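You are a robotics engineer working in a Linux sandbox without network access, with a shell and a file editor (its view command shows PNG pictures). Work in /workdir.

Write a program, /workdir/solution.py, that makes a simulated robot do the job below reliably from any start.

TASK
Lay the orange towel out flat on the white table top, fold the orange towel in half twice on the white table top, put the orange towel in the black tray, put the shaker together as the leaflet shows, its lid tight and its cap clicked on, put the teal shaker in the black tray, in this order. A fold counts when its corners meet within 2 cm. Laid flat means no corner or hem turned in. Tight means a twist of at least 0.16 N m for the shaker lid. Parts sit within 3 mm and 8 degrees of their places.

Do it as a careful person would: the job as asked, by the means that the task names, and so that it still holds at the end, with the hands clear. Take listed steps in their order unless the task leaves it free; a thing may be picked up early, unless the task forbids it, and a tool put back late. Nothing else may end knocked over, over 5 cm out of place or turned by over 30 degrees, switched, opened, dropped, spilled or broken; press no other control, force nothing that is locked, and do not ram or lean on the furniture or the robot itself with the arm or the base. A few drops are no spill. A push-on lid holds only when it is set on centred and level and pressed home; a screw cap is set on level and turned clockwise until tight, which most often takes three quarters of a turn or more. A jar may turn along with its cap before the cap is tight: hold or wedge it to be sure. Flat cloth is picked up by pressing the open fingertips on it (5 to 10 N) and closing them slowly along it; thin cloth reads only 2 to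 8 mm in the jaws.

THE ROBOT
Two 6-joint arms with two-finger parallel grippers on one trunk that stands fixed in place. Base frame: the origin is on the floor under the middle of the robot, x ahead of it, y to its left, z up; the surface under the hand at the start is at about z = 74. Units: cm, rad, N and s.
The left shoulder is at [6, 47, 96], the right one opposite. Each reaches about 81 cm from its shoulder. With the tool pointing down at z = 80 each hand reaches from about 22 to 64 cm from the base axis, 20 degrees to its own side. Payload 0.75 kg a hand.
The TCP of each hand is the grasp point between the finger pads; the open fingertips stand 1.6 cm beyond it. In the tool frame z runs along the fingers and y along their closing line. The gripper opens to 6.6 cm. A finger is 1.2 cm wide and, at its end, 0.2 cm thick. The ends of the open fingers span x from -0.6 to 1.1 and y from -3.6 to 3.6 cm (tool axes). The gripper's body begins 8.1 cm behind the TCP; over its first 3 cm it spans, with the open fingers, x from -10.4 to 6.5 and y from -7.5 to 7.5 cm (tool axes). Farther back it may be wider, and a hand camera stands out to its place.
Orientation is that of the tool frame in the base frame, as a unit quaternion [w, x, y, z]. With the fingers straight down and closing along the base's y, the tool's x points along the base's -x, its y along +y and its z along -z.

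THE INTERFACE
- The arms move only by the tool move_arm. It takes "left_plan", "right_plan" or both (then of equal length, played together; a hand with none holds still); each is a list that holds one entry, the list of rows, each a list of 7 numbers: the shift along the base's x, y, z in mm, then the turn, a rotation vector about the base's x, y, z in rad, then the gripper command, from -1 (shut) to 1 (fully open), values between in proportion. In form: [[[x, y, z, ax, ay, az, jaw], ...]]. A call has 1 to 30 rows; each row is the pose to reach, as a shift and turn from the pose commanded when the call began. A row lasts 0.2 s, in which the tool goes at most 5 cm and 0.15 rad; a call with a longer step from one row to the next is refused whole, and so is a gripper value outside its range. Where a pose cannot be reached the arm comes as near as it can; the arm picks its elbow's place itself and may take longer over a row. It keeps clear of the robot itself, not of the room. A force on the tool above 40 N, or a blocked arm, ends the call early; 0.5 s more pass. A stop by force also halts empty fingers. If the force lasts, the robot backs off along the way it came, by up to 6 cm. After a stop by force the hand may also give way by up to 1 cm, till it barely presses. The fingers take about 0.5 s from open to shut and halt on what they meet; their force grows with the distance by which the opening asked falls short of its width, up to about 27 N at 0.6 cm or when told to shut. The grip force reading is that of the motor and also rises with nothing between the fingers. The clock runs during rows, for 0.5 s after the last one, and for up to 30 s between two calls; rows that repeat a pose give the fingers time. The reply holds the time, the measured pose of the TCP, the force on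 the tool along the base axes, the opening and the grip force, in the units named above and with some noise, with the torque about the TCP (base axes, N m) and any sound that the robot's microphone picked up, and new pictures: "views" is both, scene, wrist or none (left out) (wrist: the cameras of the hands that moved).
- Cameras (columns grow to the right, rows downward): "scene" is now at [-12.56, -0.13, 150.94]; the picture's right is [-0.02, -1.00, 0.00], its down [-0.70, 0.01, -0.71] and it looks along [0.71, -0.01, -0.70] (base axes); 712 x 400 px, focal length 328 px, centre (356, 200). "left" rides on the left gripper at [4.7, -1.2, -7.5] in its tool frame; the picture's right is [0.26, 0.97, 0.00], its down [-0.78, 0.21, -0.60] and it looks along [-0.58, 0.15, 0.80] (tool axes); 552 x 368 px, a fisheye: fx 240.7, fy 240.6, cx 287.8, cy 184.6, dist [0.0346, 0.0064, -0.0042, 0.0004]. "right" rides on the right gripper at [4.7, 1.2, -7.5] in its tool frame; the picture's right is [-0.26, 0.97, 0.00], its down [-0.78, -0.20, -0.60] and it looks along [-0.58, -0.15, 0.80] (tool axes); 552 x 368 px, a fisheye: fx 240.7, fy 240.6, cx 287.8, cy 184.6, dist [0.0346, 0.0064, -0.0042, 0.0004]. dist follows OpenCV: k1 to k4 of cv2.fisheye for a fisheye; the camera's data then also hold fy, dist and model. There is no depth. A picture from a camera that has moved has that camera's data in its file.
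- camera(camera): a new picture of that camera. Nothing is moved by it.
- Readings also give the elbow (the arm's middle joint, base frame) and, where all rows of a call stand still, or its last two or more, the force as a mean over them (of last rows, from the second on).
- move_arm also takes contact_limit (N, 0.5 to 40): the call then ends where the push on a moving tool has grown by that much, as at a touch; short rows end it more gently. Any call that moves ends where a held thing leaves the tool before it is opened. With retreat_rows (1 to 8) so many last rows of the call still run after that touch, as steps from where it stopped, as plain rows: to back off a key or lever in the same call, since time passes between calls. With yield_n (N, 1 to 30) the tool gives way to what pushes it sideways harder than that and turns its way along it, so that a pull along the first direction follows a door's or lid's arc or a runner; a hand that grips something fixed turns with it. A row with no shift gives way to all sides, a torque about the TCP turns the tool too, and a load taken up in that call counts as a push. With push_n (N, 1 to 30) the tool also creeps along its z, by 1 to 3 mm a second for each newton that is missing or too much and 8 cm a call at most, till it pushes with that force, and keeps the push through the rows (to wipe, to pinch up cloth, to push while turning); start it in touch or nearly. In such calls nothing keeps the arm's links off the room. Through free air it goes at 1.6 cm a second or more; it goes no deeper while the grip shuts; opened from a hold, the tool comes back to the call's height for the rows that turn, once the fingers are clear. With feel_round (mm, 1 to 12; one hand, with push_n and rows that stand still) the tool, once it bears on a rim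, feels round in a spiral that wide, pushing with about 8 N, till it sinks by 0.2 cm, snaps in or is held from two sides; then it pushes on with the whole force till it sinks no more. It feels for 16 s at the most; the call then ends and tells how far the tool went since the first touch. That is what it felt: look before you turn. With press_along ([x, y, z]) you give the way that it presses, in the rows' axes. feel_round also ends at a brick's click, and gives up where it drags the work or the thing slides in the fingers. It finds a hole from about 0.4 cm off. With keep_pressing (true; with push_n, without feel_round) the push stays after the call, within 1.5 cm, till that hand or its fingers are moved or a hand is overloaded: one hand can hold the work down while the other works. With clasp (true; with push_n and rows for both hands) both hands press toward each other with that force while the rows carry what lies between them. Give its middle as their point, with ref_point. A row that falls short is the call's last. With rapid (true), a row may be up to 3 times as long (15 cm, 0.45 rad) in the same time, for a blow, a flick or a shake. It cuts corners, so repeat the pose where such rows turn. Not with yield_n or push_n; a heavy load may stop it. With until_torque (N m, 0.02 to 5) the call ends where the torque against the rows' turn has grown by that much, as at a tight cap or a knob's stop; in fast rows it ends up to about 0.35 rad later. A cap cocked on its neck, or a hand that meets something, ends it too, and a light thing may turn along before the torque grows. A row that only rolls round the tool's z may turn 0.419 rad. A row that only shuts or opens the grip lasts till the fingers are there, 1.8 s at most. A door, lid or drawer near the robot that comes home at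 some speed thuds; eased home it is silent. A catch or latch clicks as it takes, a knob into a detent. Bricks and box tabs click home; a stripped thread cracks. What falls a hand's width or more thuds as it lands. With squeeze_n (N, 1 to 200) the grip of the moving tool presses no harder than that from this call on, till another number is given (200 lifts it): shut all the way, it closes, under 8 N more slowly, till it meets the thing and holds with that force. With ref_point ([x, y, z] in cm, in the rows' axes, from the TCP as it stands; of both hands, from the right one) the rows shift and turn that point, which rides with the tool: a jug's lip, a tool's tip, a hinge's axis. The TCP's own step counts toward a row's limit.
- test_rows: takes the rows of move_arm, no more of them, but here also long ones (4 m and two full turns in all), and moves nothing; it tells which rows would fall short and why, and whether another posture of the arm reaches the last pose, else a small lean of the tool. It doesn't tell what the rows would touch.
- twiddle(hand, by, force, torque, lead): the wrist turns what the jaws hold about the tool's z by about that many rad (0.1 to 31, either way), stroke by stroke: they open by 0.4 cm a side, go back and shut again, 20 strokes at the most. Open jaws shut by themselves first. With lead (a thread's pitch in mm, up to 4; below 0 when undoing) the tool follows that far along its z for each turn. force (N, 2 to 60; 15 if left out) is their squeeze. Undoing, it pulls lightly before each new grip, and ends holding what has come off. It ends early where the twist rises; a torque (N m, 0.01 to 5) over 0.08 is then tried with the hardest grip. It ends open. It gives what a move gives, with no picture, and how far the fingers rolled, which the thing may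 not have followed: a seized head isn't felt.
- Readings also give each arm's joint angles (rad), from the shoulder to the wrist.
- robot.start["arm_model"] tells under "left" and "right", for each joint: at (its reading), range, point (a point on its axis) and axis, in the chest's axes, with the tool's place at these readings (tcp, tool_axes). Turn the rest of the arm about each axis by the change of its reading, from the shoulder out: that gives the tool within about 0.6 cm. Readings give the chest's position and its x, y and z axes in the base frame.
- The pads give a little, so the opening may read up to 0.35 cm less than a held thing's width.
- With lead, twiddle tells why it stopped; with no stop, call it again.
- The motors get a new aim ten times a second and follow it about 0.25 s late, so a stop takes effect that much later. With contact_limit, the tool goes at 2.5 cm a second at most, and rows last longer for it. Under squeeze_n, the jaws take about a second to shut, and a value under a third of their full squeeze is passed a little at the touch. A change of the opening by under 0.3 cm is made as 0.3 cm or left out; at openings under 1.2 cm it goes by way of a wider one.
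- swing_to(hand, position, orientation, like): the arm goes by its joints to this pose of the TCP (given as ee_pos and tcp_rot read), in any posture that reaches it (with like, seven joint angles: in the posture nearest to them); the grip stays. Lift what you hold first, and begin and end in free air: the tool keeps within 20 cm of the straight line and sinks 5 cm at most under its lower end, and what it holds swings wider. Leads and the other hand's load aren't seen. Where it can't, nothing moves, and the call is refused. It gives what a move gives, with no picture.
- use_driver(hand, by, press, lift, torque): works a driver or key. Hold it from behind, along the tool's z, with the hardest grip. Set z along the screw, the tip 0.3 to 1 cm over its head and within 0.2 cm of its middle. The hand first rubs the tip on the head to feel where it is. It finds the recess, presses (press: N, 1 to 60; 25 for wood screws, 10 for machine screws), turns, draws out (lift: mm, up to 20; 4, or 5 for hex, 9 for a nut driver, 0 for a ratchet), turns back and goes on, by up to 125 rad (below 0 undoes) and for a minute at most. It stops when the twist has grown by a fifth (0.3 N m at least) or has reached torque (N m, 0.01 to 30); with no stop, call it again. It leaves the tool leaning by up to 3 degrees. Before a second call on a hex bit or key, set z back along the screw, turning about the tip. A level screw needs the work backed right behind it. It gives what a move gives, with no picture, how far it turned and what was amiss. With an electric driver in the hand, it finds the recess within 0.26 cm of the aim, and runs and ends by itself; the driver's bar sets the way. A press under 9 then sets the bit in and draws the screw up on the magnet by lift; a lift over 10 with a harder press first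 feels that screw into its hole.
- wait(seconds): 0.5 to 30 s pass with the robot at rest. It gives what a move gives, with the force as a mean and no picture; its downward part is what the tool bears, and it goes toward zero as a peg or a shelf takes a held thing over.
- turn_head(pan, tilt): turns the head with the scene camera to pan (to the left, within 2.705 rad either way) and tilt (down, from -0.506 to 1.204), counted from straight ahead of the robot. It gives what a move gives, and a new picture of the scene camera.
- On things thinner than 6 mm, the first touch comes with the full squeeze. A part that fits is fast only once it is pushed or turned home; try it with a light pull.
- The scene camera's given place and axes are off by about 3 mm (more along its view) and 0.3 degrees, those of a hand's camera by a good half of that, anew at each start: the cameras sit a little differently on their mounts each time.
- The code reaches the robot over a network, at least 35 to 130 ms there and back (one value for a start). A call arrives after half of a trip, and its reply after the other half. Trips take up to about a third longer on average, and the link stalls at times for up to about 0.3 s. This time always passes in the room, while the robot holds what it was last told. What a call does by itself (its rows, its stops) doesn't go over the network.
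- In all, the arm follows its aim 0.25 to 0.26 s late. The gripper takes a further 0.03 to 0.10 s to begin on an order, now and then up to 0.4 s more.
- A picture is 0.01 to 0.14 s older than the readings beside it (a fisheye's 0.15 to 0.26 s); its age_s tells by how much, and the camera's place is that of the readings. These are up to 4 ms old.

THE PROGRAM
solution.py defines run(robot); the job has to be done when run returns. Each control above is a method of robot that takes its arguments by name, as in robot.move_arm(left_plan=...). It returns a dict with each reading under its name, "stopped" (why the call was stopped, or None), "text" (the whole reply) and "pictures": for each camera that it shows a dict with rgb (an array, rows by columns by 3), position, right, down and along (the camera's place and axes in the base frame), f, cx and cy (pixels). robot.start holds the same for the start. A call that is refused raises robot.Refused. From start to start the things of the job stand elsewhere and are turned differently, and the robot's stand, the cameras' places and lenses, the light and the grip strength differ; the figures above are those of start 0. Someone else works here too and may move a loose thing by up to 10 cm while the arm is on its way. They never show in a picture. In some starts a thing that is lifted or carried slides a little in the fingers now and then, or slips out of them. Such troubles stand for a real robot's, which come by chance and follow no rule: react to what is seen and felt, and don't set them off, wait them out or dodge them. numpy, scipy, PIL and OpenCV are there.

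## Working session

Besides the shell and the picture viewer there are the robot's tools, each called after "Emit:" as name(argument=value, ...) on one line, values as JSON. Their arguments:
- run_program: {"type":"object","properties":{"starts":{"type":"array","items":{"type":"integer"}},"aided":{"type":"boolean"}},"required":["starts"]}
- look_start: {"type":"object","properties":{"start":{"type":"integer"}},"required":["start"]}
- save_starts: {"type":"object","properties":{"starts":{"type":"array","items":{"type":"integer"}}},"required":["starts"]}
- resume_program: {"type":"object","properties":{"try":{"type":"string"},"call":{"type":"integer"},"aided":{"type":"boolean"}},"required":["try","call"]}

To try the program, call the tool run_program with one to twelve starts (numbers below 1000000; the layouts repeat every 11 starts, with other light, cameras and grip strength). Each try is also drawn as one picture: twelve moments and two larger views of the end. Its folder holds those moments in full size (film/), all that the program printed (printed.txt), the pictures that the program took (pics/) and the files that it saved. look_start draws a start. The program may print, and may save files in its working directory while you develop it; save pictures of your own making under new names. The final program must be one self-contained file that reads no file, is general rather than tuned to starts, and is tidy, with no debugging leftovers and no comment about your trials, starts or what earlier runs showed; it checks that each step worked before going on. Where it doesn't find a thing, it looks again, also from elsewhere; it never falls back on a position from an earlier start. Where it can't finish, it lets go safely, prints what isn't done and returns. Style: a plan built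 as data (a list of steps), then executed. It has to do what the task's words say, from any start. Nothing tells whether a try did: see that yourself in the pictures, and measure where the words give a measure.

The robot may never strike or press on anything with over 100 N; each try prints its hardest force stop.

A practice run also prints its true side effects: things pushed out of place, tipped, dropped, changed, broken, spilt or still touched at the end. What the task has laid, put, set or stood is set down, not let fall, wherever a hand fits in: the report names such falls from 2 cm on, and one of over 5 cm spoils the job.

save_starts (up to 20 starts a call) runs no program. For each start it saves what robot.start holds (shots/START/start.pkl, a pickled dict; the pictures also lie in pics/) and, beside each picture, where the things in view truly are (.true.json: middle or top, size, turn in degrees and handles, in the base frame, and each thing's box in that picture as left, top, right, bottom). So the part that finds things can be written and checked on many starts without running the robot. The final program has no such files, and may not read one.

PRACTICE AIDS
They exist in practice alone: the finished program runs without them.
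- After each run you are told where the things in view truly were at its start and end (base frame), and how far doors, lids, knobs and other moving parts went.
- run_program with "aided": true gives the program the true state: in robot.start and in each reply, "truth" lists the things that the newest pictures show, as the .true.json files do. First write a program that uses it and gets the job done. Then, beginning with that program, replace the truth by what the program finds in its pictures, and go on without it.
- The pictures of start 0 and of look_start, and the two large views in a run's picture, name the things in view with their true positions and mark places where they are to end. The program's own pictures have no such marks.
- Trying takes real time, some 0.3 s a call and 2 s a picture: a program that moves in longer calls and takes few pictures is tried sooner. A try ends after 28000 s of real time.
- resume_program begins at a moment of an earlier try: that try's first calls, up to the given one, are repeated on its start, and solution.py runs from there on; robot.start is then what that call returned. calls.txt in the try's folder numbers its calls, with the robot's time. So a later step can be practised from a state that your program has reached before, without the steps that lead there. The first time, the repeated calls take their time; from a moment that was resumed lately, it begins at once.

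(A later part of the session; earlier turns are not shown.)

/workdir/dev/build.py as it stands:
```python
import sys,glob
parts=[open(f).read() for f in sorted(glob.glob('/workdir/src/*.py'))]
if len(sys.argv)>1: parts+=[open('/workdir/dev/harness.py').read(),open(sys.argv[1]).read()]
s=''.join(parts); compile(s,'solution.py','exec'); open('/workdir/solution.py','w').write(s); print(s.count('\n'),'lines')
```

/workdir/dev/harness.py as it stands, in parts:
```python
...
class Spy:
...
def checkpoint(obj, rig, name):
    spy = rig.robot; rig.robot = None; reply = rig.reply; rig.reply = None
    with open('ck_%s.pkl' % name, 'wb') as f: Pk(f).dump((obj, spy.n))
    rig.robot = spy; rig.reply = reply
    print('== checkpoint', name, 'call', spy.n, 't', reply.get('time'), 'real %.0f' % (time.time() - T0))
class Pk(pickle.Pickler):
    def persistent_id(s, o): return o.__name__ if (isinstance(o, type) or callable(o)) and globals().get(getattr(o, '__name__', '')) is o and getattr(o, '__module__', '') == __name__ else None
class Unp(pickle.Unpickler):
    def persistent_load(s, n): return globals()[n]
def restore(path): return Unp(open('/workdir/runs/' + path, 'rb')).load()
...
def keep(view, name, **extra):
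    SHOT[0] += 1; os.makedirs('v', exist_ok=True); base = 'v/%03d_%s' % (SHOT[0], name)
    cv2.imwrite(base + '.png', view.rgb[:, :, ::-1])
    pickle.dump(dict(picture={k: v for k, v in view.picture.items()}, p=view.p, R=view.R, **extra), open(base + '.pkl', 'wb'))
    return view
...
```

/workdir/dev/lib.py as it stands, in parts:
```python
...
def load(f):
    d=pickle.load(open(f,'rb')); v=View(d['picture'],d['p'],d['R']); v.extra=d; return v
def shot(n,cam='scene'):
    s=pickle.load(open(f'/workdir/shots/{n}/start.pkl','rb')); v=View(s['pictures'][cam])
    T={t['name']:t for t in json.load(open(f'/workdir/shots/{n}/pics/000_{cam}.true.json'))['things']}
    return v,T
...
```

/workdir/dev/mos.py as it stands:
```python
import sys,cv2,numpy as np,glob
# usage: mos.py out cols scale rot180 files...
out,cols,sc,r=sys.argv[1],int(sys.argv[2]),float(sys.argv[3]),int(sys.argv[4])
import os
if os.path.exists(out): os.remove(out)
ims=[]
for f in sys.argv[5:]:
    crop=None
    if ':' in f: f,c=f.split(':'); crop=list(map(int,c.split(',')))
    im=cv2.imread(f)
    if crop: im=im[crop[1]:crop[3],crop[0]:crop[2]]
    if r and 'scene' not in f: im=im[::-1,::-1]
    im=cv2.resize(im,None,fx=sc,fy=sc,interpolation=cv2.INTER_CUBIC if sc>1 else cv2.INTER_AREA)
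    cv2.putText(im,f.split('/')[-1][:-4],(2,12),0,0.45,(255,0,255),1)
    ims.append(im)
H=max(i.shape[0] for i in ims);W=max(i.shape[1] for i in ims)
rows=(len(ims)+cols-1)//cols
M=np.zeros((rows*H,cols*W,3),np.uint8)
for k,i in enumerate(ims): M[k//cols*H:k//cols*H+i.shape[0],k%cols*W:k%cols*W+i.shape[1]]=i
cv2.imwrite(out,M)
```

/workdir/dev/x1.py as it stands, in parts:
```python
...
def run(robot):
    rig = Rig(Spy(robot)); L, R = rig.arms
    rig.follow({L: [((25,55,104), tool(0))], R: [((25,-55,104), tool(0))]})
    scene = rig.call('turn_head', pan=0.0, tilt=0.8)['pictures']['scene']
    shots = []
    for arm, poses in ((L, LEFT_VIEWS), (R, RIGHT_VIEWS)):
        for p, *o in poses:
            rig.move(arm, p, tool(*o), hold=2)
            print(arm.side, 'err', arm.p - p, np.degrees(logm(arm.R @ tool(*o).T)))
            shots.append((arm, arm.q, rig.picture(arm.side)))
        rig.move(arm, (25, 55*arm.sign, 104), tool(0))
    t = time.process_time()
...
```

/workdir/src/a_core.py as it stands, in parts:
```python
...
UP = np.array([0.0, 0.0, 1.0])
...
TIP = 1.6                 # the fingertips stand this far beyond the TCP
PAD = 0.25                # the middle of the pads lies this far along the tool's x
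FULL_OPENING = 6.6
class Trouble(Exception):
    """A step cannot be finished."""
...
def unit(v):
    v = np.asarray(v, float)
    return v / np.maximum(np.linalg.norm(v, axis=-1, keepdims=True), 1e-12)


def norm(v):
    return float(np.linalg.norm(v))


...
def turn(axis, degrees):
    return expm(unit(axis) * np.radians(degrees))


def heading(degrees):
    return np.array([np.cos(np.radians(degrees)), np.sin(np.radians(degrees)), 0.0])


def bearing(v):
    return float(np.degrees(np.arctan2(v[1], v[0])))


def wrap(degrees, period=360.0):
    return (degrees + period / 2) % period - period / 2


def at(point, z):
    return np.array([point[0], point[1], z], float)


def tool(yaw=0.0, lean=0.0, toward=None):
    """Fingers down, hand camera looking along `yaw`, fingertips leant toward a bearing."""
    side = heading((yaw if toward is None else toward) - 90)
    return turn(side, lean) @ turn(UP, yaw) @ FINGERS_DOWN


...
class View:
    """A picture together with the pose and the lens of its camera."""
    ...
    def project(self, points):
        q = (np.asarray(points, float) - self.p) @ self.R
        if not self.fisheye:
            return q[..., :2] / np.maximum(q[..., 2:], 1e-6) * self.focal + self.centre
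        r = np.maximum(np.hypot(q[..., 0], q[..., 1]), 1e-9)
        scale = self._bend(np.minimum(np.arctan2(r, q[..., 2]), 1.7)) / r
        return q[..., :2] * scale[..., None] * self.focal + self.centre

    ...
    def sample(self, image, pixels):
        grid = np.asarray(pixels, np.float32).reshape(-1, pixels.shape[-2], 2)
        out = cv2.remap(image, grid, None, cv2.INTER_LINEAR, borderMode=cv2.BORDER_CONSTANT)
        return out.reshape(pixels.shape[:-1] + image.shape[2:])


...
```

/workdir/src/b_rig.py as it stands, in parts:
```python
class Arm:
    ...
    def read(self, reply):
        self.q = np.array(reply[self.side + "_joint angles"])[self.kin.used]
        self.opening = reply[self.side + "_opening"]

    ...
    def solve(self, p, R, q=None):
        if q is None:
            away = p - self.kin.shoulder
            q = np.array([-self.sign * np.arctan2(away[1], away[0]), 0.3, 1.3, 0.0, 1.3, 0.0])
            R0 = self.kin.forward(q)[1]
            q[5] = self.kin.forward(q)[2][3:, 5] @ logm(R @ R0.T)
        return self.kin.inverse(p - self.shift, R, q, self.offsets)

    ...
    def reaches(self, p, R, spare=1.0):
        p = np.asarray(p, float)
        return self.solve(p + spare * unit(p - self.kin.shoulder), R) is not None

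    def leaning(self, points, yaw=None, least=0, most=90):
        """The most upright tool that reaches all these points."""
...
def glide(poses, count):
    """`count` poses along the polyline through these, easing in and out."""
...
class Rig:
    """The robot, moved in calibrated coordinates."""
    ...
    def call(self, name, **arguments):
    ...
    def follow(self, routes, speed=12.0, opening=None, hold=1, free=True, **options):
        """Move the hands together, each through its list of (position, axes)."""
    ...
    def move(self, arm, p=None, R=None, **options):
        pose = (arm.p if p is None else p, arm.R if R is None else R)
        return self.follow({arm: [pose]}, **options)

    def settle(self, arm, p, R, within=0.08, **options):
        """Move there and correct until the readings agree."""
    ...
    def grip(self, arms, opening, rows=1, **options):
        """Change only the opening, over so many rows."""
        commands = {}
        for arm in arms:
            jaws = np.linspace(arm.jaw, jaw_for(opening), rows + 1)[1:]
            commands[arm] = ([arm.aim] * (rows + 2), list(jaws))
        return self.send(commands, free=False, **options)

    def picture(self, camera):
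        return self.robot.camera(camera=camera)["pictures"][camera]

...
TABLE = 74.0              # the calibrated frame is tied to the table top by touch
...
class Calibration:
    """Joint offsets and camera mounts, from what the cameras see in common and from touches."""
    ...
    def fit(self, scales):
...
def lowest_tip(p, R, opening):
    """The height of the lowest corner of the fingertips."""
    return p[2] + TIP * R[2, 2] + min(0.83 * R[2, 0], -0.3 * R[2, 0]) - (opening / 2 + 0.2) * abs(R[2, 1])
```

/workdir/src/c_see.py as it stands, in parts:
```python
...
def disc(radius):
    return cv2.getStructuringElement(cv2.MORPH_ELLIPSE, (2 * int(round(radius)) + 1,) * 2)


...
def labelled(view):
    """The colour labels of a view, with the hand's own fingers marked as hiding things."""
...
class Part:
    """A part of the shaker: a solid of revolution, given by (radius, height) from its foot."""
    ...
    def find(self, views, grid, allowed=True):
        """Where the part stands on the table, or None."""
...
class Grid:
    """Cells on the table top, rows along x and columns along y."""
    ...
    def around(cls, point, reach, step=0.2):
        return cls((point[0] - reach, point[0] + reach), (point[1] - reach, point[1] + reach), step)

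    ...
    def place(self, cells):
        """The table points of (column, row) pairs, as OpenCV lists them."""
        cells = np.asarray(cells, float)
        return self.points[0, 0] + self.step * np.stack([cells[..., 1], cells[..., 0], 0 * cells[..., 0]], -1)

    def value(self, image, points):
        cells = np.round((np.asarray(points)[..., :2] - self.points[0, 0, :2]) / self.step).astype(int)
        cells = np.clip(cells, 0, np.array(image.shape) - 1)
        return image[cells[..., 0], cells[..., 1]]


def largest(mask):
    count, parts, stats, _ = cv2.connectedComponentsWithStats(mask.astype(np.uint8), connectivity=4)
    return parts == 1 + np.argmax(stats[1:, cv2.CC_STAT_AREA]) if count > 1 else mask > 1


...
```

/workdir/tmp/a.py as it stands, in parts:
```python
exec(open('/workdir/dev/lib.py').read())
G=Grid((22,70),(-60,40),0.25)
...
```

```bash
cd /workdir && cat > src/d_bench.py <<'E'


# ---------------------------------------------------------------- the bench

# (position, camera bearing, lean, bearing of the lean) from which the hands look the table over
OUTLOOKS = {
    "left": [((33, 30, 102), 0, 0, 0), ((42, 45, 98), -60, 10, -60), ((30, 38, 104), -20, 22, 0),
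             ((50, 45, 100), -85, 12, -130), ((48, 24, 99), 20, 18, -40), ((30, 20, 98), 15, 15, 100),
             ((38, 14, 99), 55, 12, -45), ((42, 12, 100), -20, 30, -45)],
    "right": [((33, -28, 102), 20, 8, 20), ((45, -35, 98), 60, 20, 80), ((30, -35, 100), -40, 10, -10),
              ((48, -22, 97), 30, 20, 30), ((52, -15, 98), 85, 20, 40), ((40, -5, 98), 45, 30, 55),
              ((30, -8, 96), 20, 15, 100), ((38, -10, 95), 70, 10, 20)]}
HIGH = 97.0               # at this height a hand passes over everything on the table
BODY = np.array([(x, y, z) for x in (-10.4, -6, -2, 2, 6.5) for y in (-7.5, -3.7, 0, 3.7, 7.5)
                 for z in (-8.1, -12.0, -17.0)])


def hand_points(p, R, opening):
    fingers = [(PAD + x * half, side * (opening / 2 + y * depth), z)
               for z, half, depth in ((TIP, 0.6, 0.3), (0.0, 0.8, 0.9), (-2.0, 1.2, 1.9), (-5.0, 2.0, 3.6))
               for side in (-1, 1) for x in (-1, 1) for y in (0, 1)]
    return p + np.vstack([fingers, BODY]) @ R.T


class Bench:
    """What is known about the things on the table, and moves that keep clear of them."""

    def __init__(self, rig):
        self.rig = rig
        self.grid = Grid((15, 70), (-70, 50), 0.25)
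        self.places = {}          # part: its foot, while it stands free on the table
        self.inset = None         # for each cell, how far it lies inside the white top
        self.tray = None          # middle, bearing of the long axis, length, width

    # -- looking

    def park(self, *arms):
        routes = {}
        for arm in arms or self.rig.arms:
            home = np.array([25.0, 55.0 * arm.sign, 104.0])
            if norm(arm.p - home) > 2:
                self.rise(arm)
                routes[arm] = [(home, tool())]
        if routes:
            self.rig.follow(routes, speed=20)

    def tour(self, arm, outlooks):
        shots = []
        for p, *orientation in outlooks:
            self.rig.move(arm, p, tool(*orientation), speed=18, hold=2)
            shots.append((arm, arm.q, self.rig.picture(arm.side)))
        self.park(arm)
        return shots

    def look_around(self):
        self.park()
        shots = self.tour(self.rig.left, [OUTLOOKS["left"][k] for k in (0, 4, 7, 5)])
        return [arm.view(picture, q) for arm, q, picture in shots] + [self.rig.scene()]

    def map_table(self, scene):
        labels = labelled(scene)
        white = largest(cv2.morphologyEx((self.grid.seen(scene, labels == WHITE) > 0.5).astype(np.uint8),
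                                         cv2.MORPH_OPEN, disc(6)))
        top = cv2.fillConvexPoly(np.zeros(white.shape, np.uint8), cv2.convexHull(cv2.findNonZero(
            white.astype(np.uint8))), 1)
        self.inset = ndimage.distance_transform_edt(top) * self.grid.step
        self.find_tray(scene)

    def find_tray(self, scene):
        grid = Grid((20, 90), (-75, 50), 0.25)
        dark = grid.seen(scene, labelled(scene) == BLACK, TABLE + 2.0) > 0.5
        dark &= self.grid.value(self.inset, grid.points) > 0
        cells = largest(cv2.morphologyEx(dark.astype(np.uint8), cv2.MORPH_OPEN, disc(8)))
        if cells.sum() * grid.step ** 2 < 400:
            raise Trouble("the tray is not to be seen")
        a, b, c, _ = grid.place(cv2.boxPoints(cv2.minAreaRect(cv2.findNonZero(cells.astype(np.uint8)))))
        length, width = sorted([b - a, c - b], key=norm, reverse=True)
        self.tray = ((a + c) / 2, wrap(bearing(length), 180), norm(length), norm(width))

    def find_parts(self, views, parts):
        """Note where these parts stand; tell whether all were found."""
        allowed = (self.inset > 0.5) & (self.off_tray(self.grid.points) > -1)
        for part in parts:
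            self.places.pop(part, None)
            foot = part.find(views, self.grid, allowed)
            if foot is not None:
                self.places[part] = foot
        return all(part in self.places for part in parts)

    # -- free room

    def off_tray(self, points):
        middle, along, length, width = self.tray
        own = abs((points - middle) @ turn(UP, along))
        return np.maximum(own[..., 0] - length / 2, own[..., 1] - width / 2)

    def room(self, points, but=None):
        """How far each point is from the nearest part."""
        room = np.full(points.shape[:-1], 99.0)
        for part, foot in self.places.items():
            if part is not but:
                radius = part.radius + (2.4 if part is RING else 0.0)
                beside = np.linalg.norm((points - foot)[..., :2], axis=-1) - radius
                room = np.minimum(room, np.maximum(beside, points[..., 2] - foot[2] - part.height))
        return room

    def hand_room(self, p, R, opening, but=None):
        return self.room(hand_points(p, R, opening), but).min()

    # -- moving

    def rise(self, arm, height=HIGH, **options):
        """Straight up, leaning or drawing in as far as the arm's reach asks."""
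        if arm.p[2] > height - 1:
            return True
        inward = -heading(arm.outward(arm.p))
        for back in range(0, 30, 2):
            p = at(arm.p, height) + back * inward
            if arm.solve(p, arm.R, arm.q) is not None:
                break
        first = at(arm.p, min(arm.p[2] + 4, height))
        route = [(first, arm.R)] if arm.solve(first, arm.R, arm.q) is not None else []
        return self.rig.follow({arm: route + [(p, arm.R)]}, **options)

    def go(self, arm, p, R, opening=None):
        """Take the empty hand to a pose, over the top if the direct way is not clear."""
        poses = glide([arm.pose(), (p, R)], 20)
        if (min(self.hand_room(*pose, FULL_OPENING) for pose in poses) > 1.5
                and min(arm.p[2], p[2]) > TABLE + 7):
            return self.rig.move(arm, p, R, speed=16, opening=opening)
        self.rise(arm, speed=16)
        inward = -heading(arm.outward(p))
        above = next((q for q in (at(p, max(p[2], HIGH)) + back * inward for back in range(0, 30, 2))
                      if arm.reaches(q, R, 0.3)), p)
        return self.rig.follow({arm: [(above, R), (p, R)]}, speed=16, opening=opening)


def calibrate(job):
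    rig, bench = job.rig, job.bench
    rig.follow({arm: [((25, 55 * arm.sign, 104), tool())] for arm in rig.arms}, speed=18, opening=FULL_OPENING)
    scene = rig.call("turn_head", pan=0.0, tilt=0.8)["pictures"]["scene"]
    shots = [shot for arm in rig.arms for shot in bench.tour(arm, OUTLOOKS[arm.side])]
    calibration = Calibration(rig, shots, scene)
    calibration.fit((12, 6, 3, 1.5, 0.8, 0.8))
    views = calibration.views()
    bench.map_table(views[-1])
    bench.find_parts(views, PARTS)
    bare = bench.grid.seen(views[-1], labelled(views[-1]) == WHITE) > 0.5
    spots = bench.grid.points[ndimage.distance_transform_edt(bare & (bench.inset > 0)) * bench.grid.step > 4.5]
    for arm, wanted in ((rig.left, (33, 2)), (rig.right, (45, -18)), (rig.right, (32, -8))):
        for spot in sorted(spots[::7], key=lambda s: norm(s[:2] - wanted)):
            R = tool(arm.outward(spot))
            if bench.hand_room(at(spot, TABLE + 2), R, FULL_OPENING) > 2.5 and arm.reaches(spot, R):
                bench.go(arm, at(spot, TABLE + 5), R, opening=0)
                rig.move(arm, at(spot, TABLE + 3.2), R, speed=6)
                rig.move(arm, at(spot, TABLE + 0.7), R, speed=2, free=False)
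                if arm.p[2] > TABLE + 0.95:
                    calibration.touches.append((arm, arm.q))
                rig.move(arm, at(spot, TABLE + 8), R, opening=FULL_OPENING)
                break
        if arm is rig.left:
            bench.park(arm)
    bench.park()
    agreeing = calibration.fit((0.8, 0.8))
    if min(agreeing.values()) < 20:
        raise Trouble("the cameras do not agree")
    views = calibration.views()
    bench.map_table(views[-1])
    bench.find_parts(views, PARTS)
E
cat > src/e_parts.py <<'E'


# ---------------------------------------------------------------- picking and placing parts

def grip_pose(part, foot, R):
    """Where the TCP is when the fingertips hold the part standing at `foot`."""
    middle = foot + (part.tips + 0.4) * UP - R @ [PAD, 0.0, TIP - 0.4]
    return middle + max(0.0, foot[2] + part.tips - lowest_tip(middle, R, 0.0)) * UP


def gape(part):
    return min(part.width + (1.6 if part is STRAINER else 2.4), FULL_OPENING)


def grip_axes(bench, part, foot, yaws=None):
    """The most upright tool that reaches the part and leaves the hand room."""
    arm = bench.rig.left
    outward = arm.outward(foot)
    best = []
    for lean in range(0, 34, 3):
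        for yaw in (yaws or [outward + k for k in range(-80, 81, 10)]):
            R = tool(yaw, lean, outward)
            p = grip_pose(part, foot, R)
            if (lean == 0 or abs(wrap(yaw - outward)) < 25 or yaws) and all(
                    arm.reaches(p + up * UP, R, 0.6) for up in (0, 6)):
                room = min(bench.hand_room(p + up * UP, R, FULL_OPENING, but=part) for up in (0, 4))
                best.append((min(room, 2.0) - 0.03 * lean - 0.004 * abs(wrap(yaw - outward)), room, R))
        if best and max(room for _, room, _ in best) > 1.0:
            break
    if not best:
        raise Trouble(f"the {part.name} is out of reach")
    return max(best, key=lambda b: b[0])[2]


def ring_eye(view, foot):
    """The bearing of the ring's eye from its middle."""
    yellow = (labelled(view) == YELLOW).astype(np.float32)
    bearings = np.arange(-180, 180, 3)
    eyes = foot + 0.4 * UP + np.array([4.1 * heading(b) + 1.05 * Part.CIRCLE for b in bearings])
    cover = view.sample(yellow, view.project(eyes)).mean(1)
    return float(bearings[np.argmax(ndimage.gaussian_filter1d(cover, 1.0, mode="wrap"))])


def spot_again(bench, part, view):
    """Note where a hand's view shows the part now; None if it does not show it."""
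    grid = Grid.around(bench.places[part], 13, 0.25)
    foot = part.find([view], grid, bench.grid.value(bench.inset, grid.points) > 0)
    if foot is not None:
        bench.places[part] = foot
    return foot


def holds(arm, part):
    return part.width - 0.7 < arm.opening < part.width + 0.4


def approach(bench, part, yaws_for):
    """Bring the open hand just over the part, following it if it has moved; give the grip pose."""
    rig, arm = bench.rig, bench.rig.left
    foot, view, stage, R = bench.places[part], None, 0, None
    for _ in range(8):
        if stage < 2:
            R = grip_axes(bench, part, foot, yaws_for(view, foot) if view else None)
        p = grip_pose(part, foot, R)
        over = (part.height - part.tips + (3.5 if stage == 0 else 0.7)) * UP
        if stage == 0:
            bench.go(arm, p + over, R, opening=FULL_OPENING)
        else:
            rig.settle(arm, p + over, R, within=0.15)
        view = rig.look(arm)
        seen = spot_again(bench, part, view)
        if seen is None:
            return None
        shift, foot = norm(seen - foot), seen
        if stage and shift < 0.5:
            return grip_pose(part, foot, R), R
        stage = 0 if shift > 2.0 else stage + 1
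    return None


def pick(job, part, yaws_for=lambda view, foot: None):
    """Take a part off the table with the left hand and lift it a little."""
    rig, bench, arm = job.rig, job.bench, job.rig.left
    for _ in range(5):
        if part not in bench.places and not bench.find_parts(bench.look_around(), job.loose()):
            if part not in bench.places:
                continue
        pose = approach(bench, part, yaws_for)
        if pose is None:
            del bench.places[part]
            continue
        p, R = pose
        rig.settle(arm, at(p, arm.p[2]), R, opening=gape(part))
        rig.settle(arm, p, R, speed=4, within=0.1)
        rig.grip([arm], 0.0, rows=3, squeeze_n=200)
        held = arm.R.T @ (bench.places[part] - arm.p), arm.R.T
        if holds(arm, part) and rig.move(arm, arm.p + 1.5 * UP, speed=5) and holds(arm, part):
            del bench.places[part]
            job.held = (part, *held)
            return
        rig.grip([arm], FULL_OPENING, rows=3)
        rig.move(arm, p + (part.height - part.tips + 4) * UP, R)
    raise Trouble(f"the {part.name} could not be picked up")


def carry(job, p, R, speed=10.0):
    """Take the held part to a pose of the hand, no higher than the things in between ask."""
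    rig, bench, arm = job.rig, job.bench, job.rig.left
    part, foot, axes = job.held
    rim = foot + (part.radius + (2.4 if part is RING else 0.0)) * Part.CIRCLE[::4] @ axes.T
    for height in np.arange(max(arm.p[2], p[2]), 112, 1.0):
        ends = [(at(arm.p, height), arm.R), (at(p, height), R)]
        if all(min(bench.hand_room(*pose, part.width), bench.room(pose[0] + rim @ pose[1].T).min()) > 0.9
               for pose in glide(ends, 30)[1:-2]):
            break
    if not rig.follow({arm: ends + [(p, R)]}, speed=speed) or not holds(arm, part):
        raise Trouble(f"the {part.name} slipped from the fingers")


def put_down(job, spot, R):
    """Stand the held part on the table."""
    rig, bench, arm = job.rig, job.bench, job.rig.left
    part, foot, _ = job.held
    p = spot - R @ foot
    carry(job, p + 1.5 * UP, R)
    rig.move(arm, p - 0.25 * UP, R, speed=2, free=False)
    rig.grip([arm], gape(part), rows=4)
    job.held = None
    bench.places[part] = spot
    rig.move(arm, p + (part.height - part.tips + 1.0) * UP, R, speed=5)
    rig.move(arm, arm.p + 2.5 * UP, R, opening=FULL_OPENING)
    if spot_again(bench, part, rig.look(arm)) is None:
        del bench.places[part]


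def turned_for(job, spot):
    """The held part's tool, turned about the upright so as to reach the spot with most room."""
    bench, arm = job.bench, job.rig.left
    part, foot, _ = job.held
    swing = wrap(arm.outward(spot) - arm.outward(arm.p))
    options = []
    for extra in range(-90, 91, 15):
        R = turn(UP, swing + extra) @ arm.R
        p = spot - R @ foot
        if all(arm.reaches(p + up * UP, R, 0.3) for up in (0, 7)):
            options.append((min(bench.hand_room(p, R, FULL_OPENING), 2.0) - 0.004 * abs(swing + extra), R))
    if not options:
        raise Trouble(f"the {part.name} cannot be stood at {np.round(spot)}")
    return max(options, key=lambda o: o[0])[1]


def towel_zone(bench):
    """The lower and upper corner of the stretch of table on which the towel is laid out."""
    near = bench.grid.points[..., 0][bench.inset > 0].min() + 12.0
    cells = bench.grid.points[(bench.off_tray(bench.grid.points) < 0) & (bench.grid.points[..., 0] > near - 2)]
    low = np.array([near, max(cells[:, 1].max() + 2.5, -0.5 * TOWEL[0] - 2), TABLE])
    return low, low + [TOWEL[1], TOWEL[0], 0.0]


def off_zone(bench, points):
    low, high = towel_zone(bench)
    return np.maximum(low - points, points - high)[..., :2].max(-1)


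def parking(bench, part, start):
    """A free spot beside the towel's stretch: the bottle's in the middle of the near edge."""
    points = bench.grid.points
    radius = part.radius + (2.4 if part is RING else 0.0)
    reach = np.linalg.norm((points - bench.rig.left.kin.shoulder)[..., :2], axis=-1)
    room = bench.room(points, but=part) - radius
    fits = np.minimum(bench.inset - radius - 1.0, off_zone(bench, points) - radius - 3.5)
    cost = 30 * np.maximum(-fits, 0) + 10 * np.maximum(reach - 55.5, 0) + 3 * np.maximum(3.5 - room, 0) ** 2
    if part is BOTTLE:
        cost += 0.5 * abs(points[..., 1] + 2.5) + points[..., 0] + np.maximum(9.0 - room, 0)
    else:
        cost += 0.1 * np.linalg.norm(points - start, axis=-1)
        if BOTTLE in bench.places:
            cost += 3 * np.maximum(15 - np.linalg.norm(points - bench.places[BOTTLE], axis=-1), 0)
    return points[np.unravel_index(np.argmin(cost), cost.shape)]


def in_the_way(bench):
    return [part for part, foot in bench.places.items()
            if off_zone(bench, foot) < part.radius + (6.0 if part is BOTTLE and abs(foot[1]) > 8 else 2.5)
            or part is BOTTLE and abs(foot[1]) > 10]


def move_aside(job, part):
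    start = job.bench.places[part]
    pick(job, part)
    spot = parking(job.bench, part, start)
    put_down(job, spot, turned_for(job, spot))


def make_room(job):
    bench = job.bench
    for _ in range(3):
        if len(bench.places) < len(PARTS):
            bench.find_parts(bench.look_around(), PARTS)
    for part in PARTS:
        if part in in_the_way(bench):
            move_aside(job, part)
    bench.find_parts(bench.look_around(), PARTS)
E
cat > src/f_towel.py <<'E'


# ---------------------------------------------------------------- the towel

TOWEL = (46.0, 27.0)
E
cat > src/h_plan.py <<'E'


# ---------------------------------------------------------------- the plan

class Job:
    def __init__(self, robot):
        self.rig = Rig(robot)
        self.bench = Bench(self.rig)
        self.held = None          # the part in the left hand, its foot and its axes in the tool frame
        self.fitted = []

    def loose(self):
        return [part for part in PARTS if part not in self.fitted]
E
cat >> dev/harness.py <<'E'
NAMES={'teal shaker':BOTTLE,'whisk ball':BALL,'carry ring':RING,'yellow strainer':STRAINER,'shaker lid':LID,'spout cap':CAP}
def true_foot(t):
    c=at(t['centre'],t['foot_top_z'][0])
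    return c-1.2*heading(t['yaw']) if t['name']=='carry ring' else c
def report(job):
    T=job.rig.robot.truth
    for n,part in NAMES.items():
        f=job.bench.places.get(part)
        print('   ',part.name,f,'score %.2f'%getattr(part,'score',-1),'err',None if f is None or n not in T else (f-true_foot(T[n]))[:2],'tilt',T.get(n,{}).get('tilt'))
    print('    tray',job.bench.tray,T.get('black tray'))
def resume(robot, path):
    job,n=restore(path); job.rig.robot=Spy(robot,n); job.rig.reply=robot.start; return job
def mark(job,name): checkpoint(job,job.rig,name)
_look=Rig.look; _scene=Rig.scene
def look(s,arm): return keep(_look(s,arm),'%s_c%d'%(arm.side,s.robot.n))
def scene(s,picture=None): return _scene(s,picture) if picture is not None else keep(_scene(s),'scene_c%d'%s.robot.n)
Rig.look=look; Rig.scene=scene
E
python3 - <<'E'
s=open('/workdir/dev/harness.py').read()
s=s.replace('''    def persistent_id(s, o): return o.__name__ if''','''    def persistent_id(s, o):
        if isinstance(o, Part): return o.name.upper()
        return o.__name__ if''')
s=s.replace("p=view.p, R=view.R, **extra)","p=view.p, R=view.R, hand=view.hand, **extra)")
open('/workdir/dev/harness.py','w').write(s)
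s=open('/workdir/dev/lib.py').read()
s=s.replace("View(d['picture'],d['p'],d['R'])","View(d['picture'],d['p'],d['R'],d.get('hand'))")
open('/workdir/dev/lib.py','w').write(s)
E
cat > dev/x4.py <<'E'
def run(robot):
    job = Job(Spy(robot)); rig = job.rig
    calibrate(job); report(job); print(towel_zone(job.bench), [p.name for p in in_the_way(job.bench)])
    for a in rig.arms: print(a.side, np.degrees(a.offsets), a.shift, a.camera_p)
    mark(job, 'cal')
    make_room(job); report(job); mark(job, 'room')
E
python3 dev/build.py dev/x4.py
```

```text
1168 lines
```

Emit:
run_program(starts=[4], aided=true)

```text
start 4: the program ran to its end; ended at 256 s after 141 calls; force stops 0; side effects: none; picture: runs/013_start4/film.png
truly, at the start (base frame, cm): orange towel middle [62.3, 12.7, 76.5], its own corners [[65.9, 21.6, 74.3], [59.9, 7.1, 74.3], [56.4, -2.1, 74.3], [67.5, 23.1, 74.3]], 23% lying open; white table top top [59.5, -9.0, 74.0], turned -90.0 degrees; black tray top [50.0, -40.0, 74.4], turned -104.0 degrees; teal shaker middle [51.1, 17.7, 81.5], turned -92.0 degrees; whisk ball middle [33.6, 19.8, 75.8], turned -63.0 degrees; yellow strainer middle [31.3, 27.2, 75.1], turned -84.0 degrees; carry ring middle [44.0, 32.9, 74.4], turned 14.0 degrees; shaker lid middle [56.1, 28.0, 76.3], turned 105.0 degrees; spout cap middle [41.4, 14.7, 74.8], turned 89.0 degrees; orange seal cup middle [41.5, 57.3, 74.6], turned -90.0 degrees; coil spring middle [46.5, 57.2, 74.7], turned -90.0 degrees; orange seal cup middle [41.5, 51.8, 74.6], turned -90.0 degrees; screw bonnet middle [52.5, 57.8, 74.8], turned 90.0 degrees; tap body middle [51.8, 90.8, 77.2], turned -90.0 degrees; valve stem middle [43.0, 96.7, 78.1], turned -90.0 degrees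; screw bonnet middle [52.5, 50.8, 74.8], turned 90.0 degrees
truly, at the end (base frame, cm): orange towel middle [62.3, 12.7, 76.5], its own corners [[65.9, 21.6, 74.3], [59.9, 7.1, 74.3], [56.4, -2.1, 74.3], [67.5, 23.1, 74.3]], 23% lying open; white table top top [59.5, -9.0, 74.0], turned -90.0 degrees; black tray top [50.0, -40.0, 74.4], turned -104.0 degrees; teal shaker middle [28.1, -2.5, 81.5], turned -95.0 degrees; whisk ball middle [30.6, 19.3, 75.8], turned -65.0 degrees; yellow strainer middle [31.3, 27.2, 75.1], turned -84.0 degrees; carry ring middle [44.0, 32.9, 74.4], turned 14.0 degrees; shaker lid middle [56.2, 30.2, 76.3], turned 106.0 degrees; spout cap middle [31.3, 12.4, 74.8], turned 32.0 degrees; orange seal cup middle [41.5, 57.3, 74.6], turned -90.0 degrees; orange seal cup middle [41.5, 51.8, 74.6], turned -90.0 degrees; blue tap lever middle [42.7, 44.7, 74.8], turned -90.0 degrees; folded blue t-shirt middle [44.5, -72.7, 79.2], turned -90.0 degrees; folded blue t-shirt middle [44.5, -73.2, 77.1], turned -89.0 degrees; screw bonnet middle [52.5, 57.8, 74.8], turned 90.0 degrees; folded blue t-shirt middle [44.5, -72.7, 75.0], turned -91.0 degrees
    bottle [51.5  17.62 74.  ] score 0.76 err [ 0.4  -0.07] tilt 0
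    ball [33.72 19.94 74.  ] score 0.76 err [0.12 0.14] tilt 0
    ring [42.97 32.75 74.  ] score 0.61 err [0.13 0.14] tilt 0
    strainer [31.34 27.25 74.  ] score 0.84 err [0.04 0.05] tilt 0
    lid [56.25 28.19 74.  ] score 0.92 err [0.15 0.19] tilt 0
    cap [41.56 14.75 74.  ] score 0.86 err [0.16 0.05] tilt 0
    tray (array([ 49.4 , -39.77,  74.  ]), -13.6712999058484, 34.750249535037156, 23.398806110200425) {'name': 'black tray', 'top': [50.0, -40.0, 74.4], 'size': [22.4, 34.4], 'yaw': -104.0}
(array([ 36.5, -22. ,  74. ]), array([63.5, 24. , 74. ])) ['bottle', 'ball', 'lid', 'cap']
left [-0.85  0.28 -0.75  1.75  1.18 -1.58] [0.03 0.15 0.16] [ 4.83 -1.23 -7.74]
right [-0.21  0.06 -0.42  0.49  0.41 -0.79] [ 0.13 -0.1  -0.09] [ 4.58  1.29 -7.6 ]
== checkpoint cal call 54 t 124.5 real 99
    bottle [28.38 -2.38 74.  ] score 0.55 err [0.27 0.12] tilt 0
    ball [30.66 19.22 74.  ] score 0.78 err [ 0.06 -0.08] tilt 0
    ring [42.97 32.75 74.  ] score 0.60 err [0.13 0.14] tilt 0
    strainer [31.28 27.19 74.  ] score 0.79 err [-0.02 -0.01] tilt 0
    lid [56.5  30.41 74.  ] score 0.94 err [0.3  0.21] tilt 0
    cap [31.38 12.38 74.  ] score 0.90 err [ 0.07 -0.03] tilt 0
    tray (array([ 49.4 , -39.77,  74.  ]), -13.6712999058484, 34.750249535037156, 23.398806110200425) {'name': 'black tray', 'top': [50.0, -40.0, 74.4], 'size': [22.4, 34.4], 'yaw': -104.0}
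== checkpoint room call 141 t 256.2 real 220
```

```bash
cd /workdir && ls runs/010_start4/v/*.png | tr '\n' ' '; V=runs/010_start4/v; python3 dev/mos.py tmp/m.png 3 2 1 $V/003*.png:130,20,430,240 $V/004*.png:130,20,430,240 $V/005*.png:130,20,430,240 $V/007*.png:130,20,430,240 $V/010*.png:130,20,430,240 $V/011*.png:130,20,430,240
```

```text
runs/010_start4/v/001_r.png runs/010_start4/v/002_r.png runs/010_start4/v/003_r.png runs/010_start4/v/004_r.png runs/010_start4/v/005_r.png runs/010_start4/v/006_lift_scene.png runs/010_start4/v/007_r.png runs/010_start4/v/008_lift_scene.png runs/010_start4/v/009_lift_scene.png runs/010_start4/v/010_lift_scene.png runs/010_start4/v/011_r.png runs/010_start4/v/012_l.png runs/010_start4/v/013_l.png [ WARN:0@0.009] global loadsave.cpp:275 findDecoder imread_('runs/010_start4/v/003*.png'): can't open/read file: check file path/integrity
Traceback (most recent call last):
  File "/workdir/dev/mos.py", line 11, in <module>
    if crop: im=im[crop[1]:crop[3],crop[0]:crop[2]]
                ~~^^^^^^^^^^^^^^^^^^^^^^^^^^^^^^^^^
TypeError: 'NoneType' object is not subscriptable
```

View /workdir/tmp/m.png

```text
The path /workdir/tmp/m.png does not exist. Please provide a valid path.
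```

```bash
cd /workdir && sed -i "s/    im=cv2.imread(f)/    f=sorted(glob.glob(f))[0]; im=cv2.imread(f)/" dev/mos.py; V=runs/010_start4/v; python3 dev/mos.py tmp/m.png 3 1.7 1 "$V/003*.png:130,20,430,240" "$V/004*.png:130,20,430,240" "$V/005*.png:130,20,430,240" "$V/007*.png:130,20,430,240" "$V/011*.png:130,20,430,240" "$V/012*.png:130,100,430,320"
```

```text
(no output)
```

View /workdir/tmp/m.png

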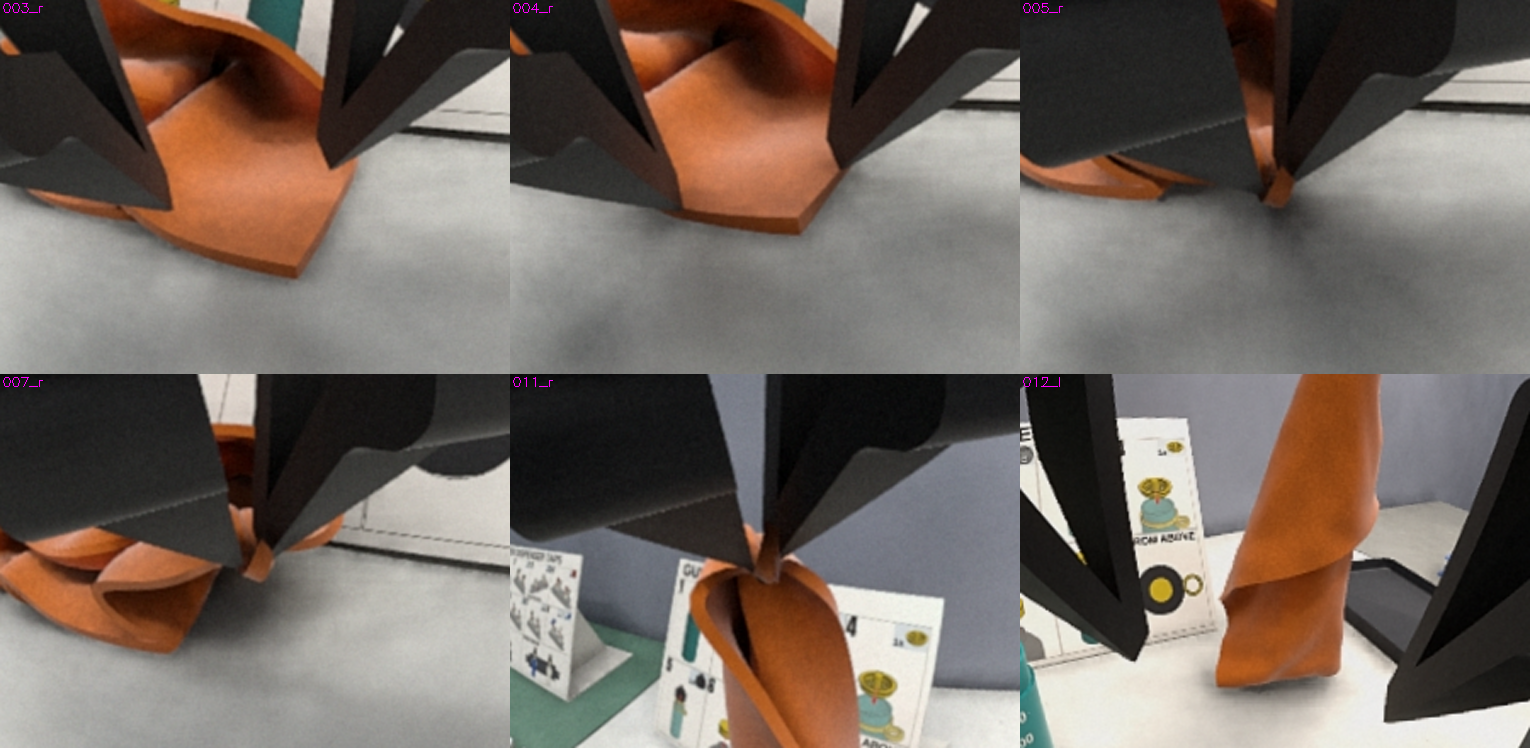

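```bash
cd /workdir && cat > dev/tw.py <<'E'
def tw(rig, tag):
    v = keep(_scene(rig), tag + '_scene'); t = rig.robot.truth['orange towel']; c=np.array(t['own_corners'])
    print(tag, 'c%d'%rig.robot.n, t['own_corners'], t['lies_open'], t['top_z'], 'open', rig.left.opening, rig.right.opening, 'sides', np.linalg.norm(c-np.roll(c,-1,0),axis=1)); return c
def ax(arm, p, least=0): return arm.leaning(p, least=least)
def xpinch(job, arm, g, w=4.0, R=None):
    rig = job.rig; g = at(g, TABLE)
    R = arm.leaning([at(g, 75), at(g, 81)]) if R is None else R
    p = g - R @ [PAD, 0, TIP]; p = p + (TABLE - lowest_tip(p, R, w)) * UP
    job.bench.go(arm, p + 6*UP, R, opening=w); rig.settle(arm, p + 2*UP, R)
    rig.move(arm, p - 0.6*UP, R, speed=2, free=False); keep(_look(rig, arm), 'pressed')
    rig.grip([arm], 0, rows=10); print('pinch', arm.side, arm.p - p, arm.opening)
    rig.move(arm, p + 3*UP, R, speed=5); keep(_look(rig, arm), 'lifted'); print('   lifted', arm.opening)
def both(rig, pts, speed=10):
    L, R = rig.arms
    rig.follow({L: [(np.array(a, float), ax(L, a)) for a, b in pts], R: [(np.array(b, float), ax(R, b)) for a, b in pts]}, speed=speed)
def one(rig, arm, pts, speed=10): rig.follow({arm: [(np.array(a, float), ax(arm, a)) for a in pts]}, speed=speed)
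E
cat dev/tw.py > dev/x5.py; cat >> dev/x5.py <<'E'
def run(robot):
    job = resume(robot, '013_start4/ck_room.pkl'); rig = job.rig; L, R = rig.arms
    c = tw(rig, 'start')
    xpinch(job, R, c[2] + [0.9, 0.9, 0])
    one(rig, R, [(60,-8,88), (58,-15,104), (50,-14,120), (47,-10,131)]); tw(rig, 'hang')
    one(rig, R, [(47,2,127), (47,-3,118), (48,-15,100), (49,-28,86)]); c = tw(rig, 'kite')
    mark(job, 'kite')
    xpinch(job, L, c[0] + 1.0*unit(at(c[2]-c[0], 0)))
    both(rig, [((50,20,102), (50,-26,102))]); tw(rig, 'diag')
    both(rig, [((58,24,103), (58,-28,103))]); tw(rig, 'diag')
    both(rig, [((57,24,96), (57,-28,96)), ((41,24,79), (41,-28,79))]); c = tw(rig, 'diaglaid')
    mark(job, 'diag')
E
python3 dev/build.py dev/x5.py
```

```text
1190 lines
```

Emit:
resume_program(try="runs/013_start4", call=141, aided=true)

```text
start 4: the program ran to its end; ended at 332 s after 31 calls; force stops 0; side effects: guest towel is still touched; picture: runs/014_start4/film.png
truly, at the start (base frame, cm): orange towel middle [62.3, 12.7, 76.5], its own corners [[65.9, 21.6, 74.3], [59.9, 7.1, 74.3], [56.4, -2.1, 74.3], [67.5, 23.1, 74.3]], 23% lying open; white table top top [59.5, -9.0, 74.0], turned -90.0 degrees; black tray top [50.0, -40.0, 74.4], turned -104.0 degrees; teal shaker middle [51.1, 17.7, 81.5], turned -92.0 degrees; whisk ball middle [33.6, 19.8, 75.8], turned -63.0 degrees; yellow strainer middle [31.3, 27.2, 75.1], turned -84.0 degrees; carry ring middle [44.0, 32.9, 74.4], turned 14.0 degrees; shaker lid middle [56.1, 28.0, 76.3], turned 105.0 degrees; spout cap middle [41.4, 14.7, 74.8], turned 89.0 degrees; orange seal cup middle [41.5, 57.3, 74.6], turned -90.0 degrees; coil spring middle [46.5, 57.2, 74.7], turned -90.0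 degrees; orange seal cup middle [41.5, 51.8, 74.6], turned -90.0 degrees; screw bonnet middle [52.5, 57.8, 74.8], turned 90.0 degrees; tap body middle [51.8, 90.8, 77.2], turned -90.0 degrees; valve stem middle [43.0, 96.7, 78.1], turned -90.0 degrees; screw bonnet middle [52.5, 50.8, 74.8], turned 90.0 degrees
truly, at the end (base frame, cm): orange towel middle [50.9, -17.1, 75.6], its own corners [[52.2, 2.6, 74.3], [41.6, -25.0, 76.9], [40.0, -28.8, 78.4], [54.9, -13.8, 74.3]], 42% lying open; white table top top [59.5, -9.0, 74.0], turned -90.0 degrees; black tray top [50.0, -40.0, 74.4], turned -104.0 degrees; teal shaker middle [28.1, -2.5, 81.5], turned -95.0 degrees; whisk ball middle [30.6, 19.3, 75.8], turned -65.0 degrees; yellow strainer middle [31.3, 27.2, 75.1], turned -84.0 degrees; carry ring middle [44.0, 32.9, 74.4], turned 14.0 degrees; shaker lid middle [56.2, 30.2, 76.3], turned 106.0 degrees; spout cap middle [31.3, 12.4, 74.8], turned 32.0 degrees; black tray middle [50.0, -40.0, 75.4], turned -104.0 degrees; blue tap lever middle [42.7, 44.7, 74.8], turned -90.0 degrees; white tap lever middle [51.7, 44.7, 74.8], turned -90.0 degrees; orange seal cup middle [41.5, 51.8, 74.6], turned -90.0 degrees; screw bonnet middle [52.5, 50.8, 74.8], turned 90.0 degrees; orange seal cup middle [41.5, 57.3, 74.6], turned -90.0 degrees; screw bonnet middle [52.5, 57.8, 74.8], turned 90.0 degrees
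start c142 [[65.9, 21.6, 74.3], [59.9, 7.1, 74.3], [56.4, -2.1, 74.3], [67.5, 23.1, 74.3]] 0.23 82.1 open 6.6 6.56 sides [15.69  9.84 27.54  2.19]
pinch right [0.45 0.1  0.18] 0.4
   lifted 0.36
hang c155 [[52.0, -9.9, 77.0], [47.1, -14.3, 103.6], [46.7, -10.1, 130.6], [51.2, -13.5, 88.1]] 0.1 130.6 open 6.6 0.31 sides [27.4  27.33 42.87 11.7 ]
kite c158 [[52.4, 1.1, 74.3], [36.8, -15.2, 76.3], [47.7, -28.2, 85.7], [51.2, -9.8, 74.3]] 0.4 85.7 open 6.6 0.26 sides [22.65 19.4  21.93 10.97]
== checkpoint kite call 158 t 293.9 real 193
pinch left [ 0.34 -0.75  0.63] 0.0
   lifted 0.0
diag c168 [[52.8, 1.4, 74.3], [36.9, -19.7, 76.2], [48.7, -26.4, 101.5], [51.9, -11.2, 74.3]] 0.38 101.5 open 0.0 0.28 sides [26.49 28.71 31.32 12.63]
diag c170 [[52.2, 2.6, 74.3], [43.8, -26.7, 77.2], [56.9, -28.1, 102.3], [55.3, -13.7, 74.3]] 0.39 102.3 open 0.0 0.28 sides [30.62 28.35 31.53 16.59]
diaglaid c172 [[52.2, 2.6, 74.3], [41.6, -25.0, 76.9], [40.0, -28.8, 78.4], [54.9, -13.8, 74.3]] 0.42 79.4 open 0.0 0.28 sides [29.68  4.39 21.54 16.62]
== checkpoint diag call 172 t 332.3 real 285
```

```bash
cd /workdir && ls runs/014_start4/v/*.png | tr '\n' ' '; V=runs/014_start4/v; python3 dev/mos.py tmp/m.png 3 1.5 1 "$V/002*.png:100,0,480,280" "$V/003*.png:100,0,480,280" "$V/004*.png:170,30,550,310" "$V/005*.png:170,30,550,310" "$V/006*.png:100,0,480,280" "$V/007*.png:100,0,480,280"
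```

```text
runs/014_start4/v/001_start_scene.png runs/014_start4/v/002_pressed.png runs/014_start4/v/003_lifted.png runs/014_start4/v/004_hang_scene.png runs/014_start4/v/005_kite_scene.png runs/014_start4/v/006_pressed.png runs/014_start4/v/007_lifted.png runs/014_start4/v/008_diag_scene.png runs/014_start4/v/009_diag_scene.png runs/014_start4/v/010_diaglaid_scene.png 
```

View /workdir/tmp/m.png

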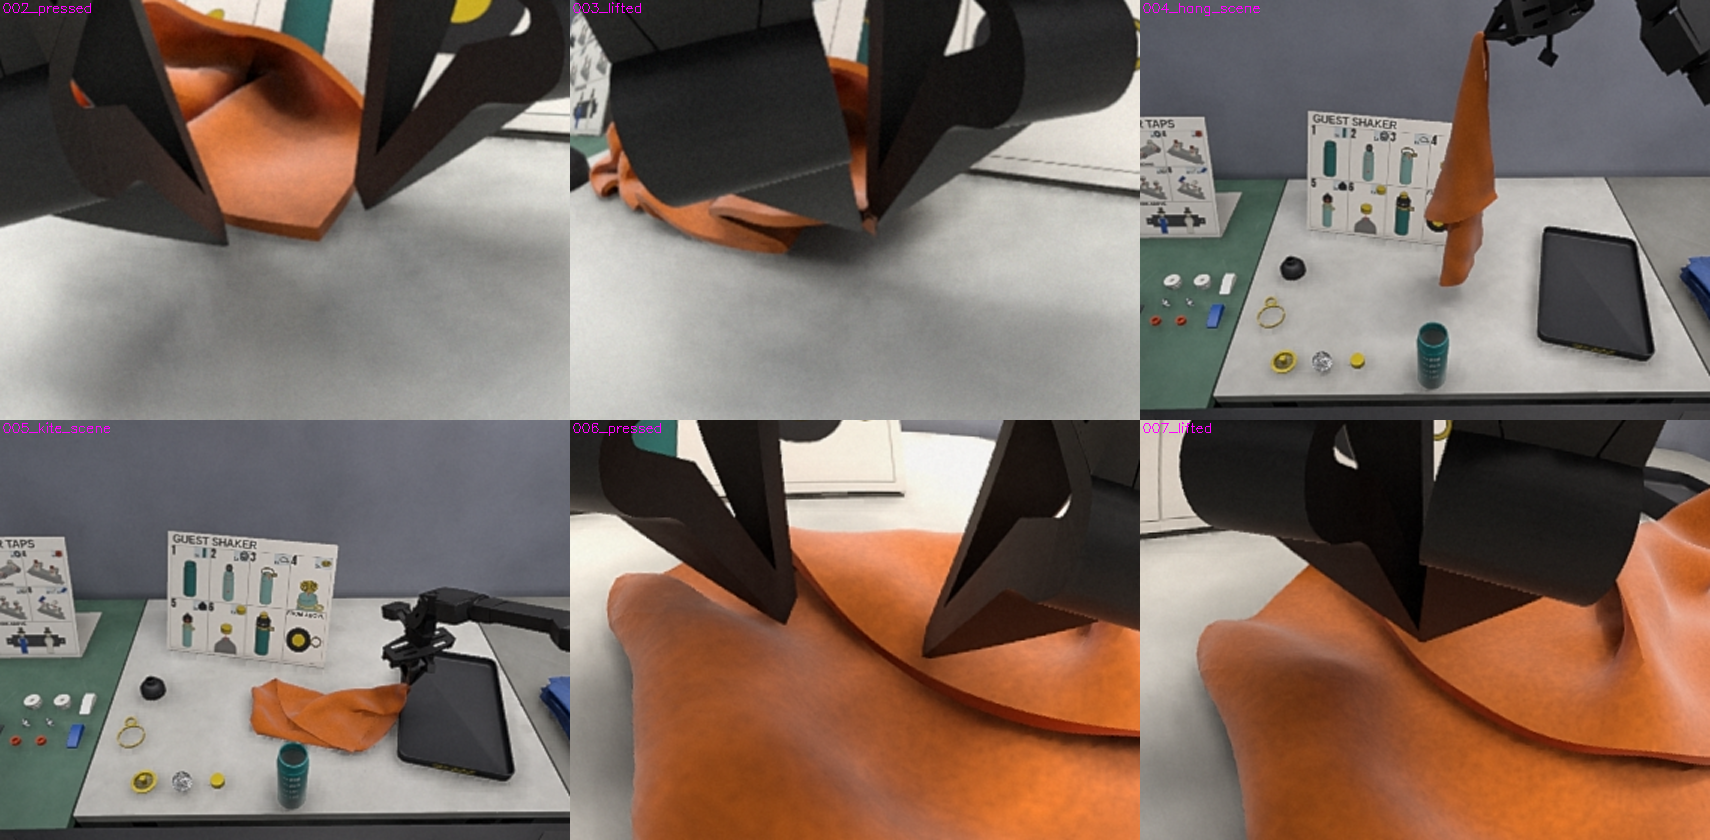

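```bash
cd /workdir && cat dev/tw.py > dev/x5.py; cat >> dev/x5.py <<'E'
def run(robot):
    job = resume(robot, '013_start4/ck_room.pkl'); rig = job.rig; L, R = rig.arms
    c = tw(rig, 'start')
    xpinch(job, R, c[2] + [1.3, 1.3, 0], w=5.5)
    one(rig, R, [(60,-8,88), (58,-15,104), (50,-14,120), (45,-8,132), (43,8,132)]); tw(rig, 'hang')
    one(rig, R, [(43,8,128), (44,-2,123), (47,-30,98)]); c = tw(rig, 'kite')
    mark(job, 'kite')
    xpinch(job, L, c[0] + 1.8*unit(at(c[2]-c[0], 0)), w=5.5, R=L.leaning([at(c[0],75), at(c[0],81)], yaw=-65))
    if L.opening < .1: return
    both(rig, [((48,16,100), (48,-26,102)), ((44,24,103), (44,-26,103))]); tw(rig, 'diag')
    both(rig, [((42,24,98), (42,-26,98)), ((48,25,94), (48,-25,94)), ((64,25,80), (64,-23,78))]); c = tw(rig, 'diaglaid')
    mark(job, 'diag')
E
python3 dev/build.py dev/x5.py
```

```text
1190 lines
```

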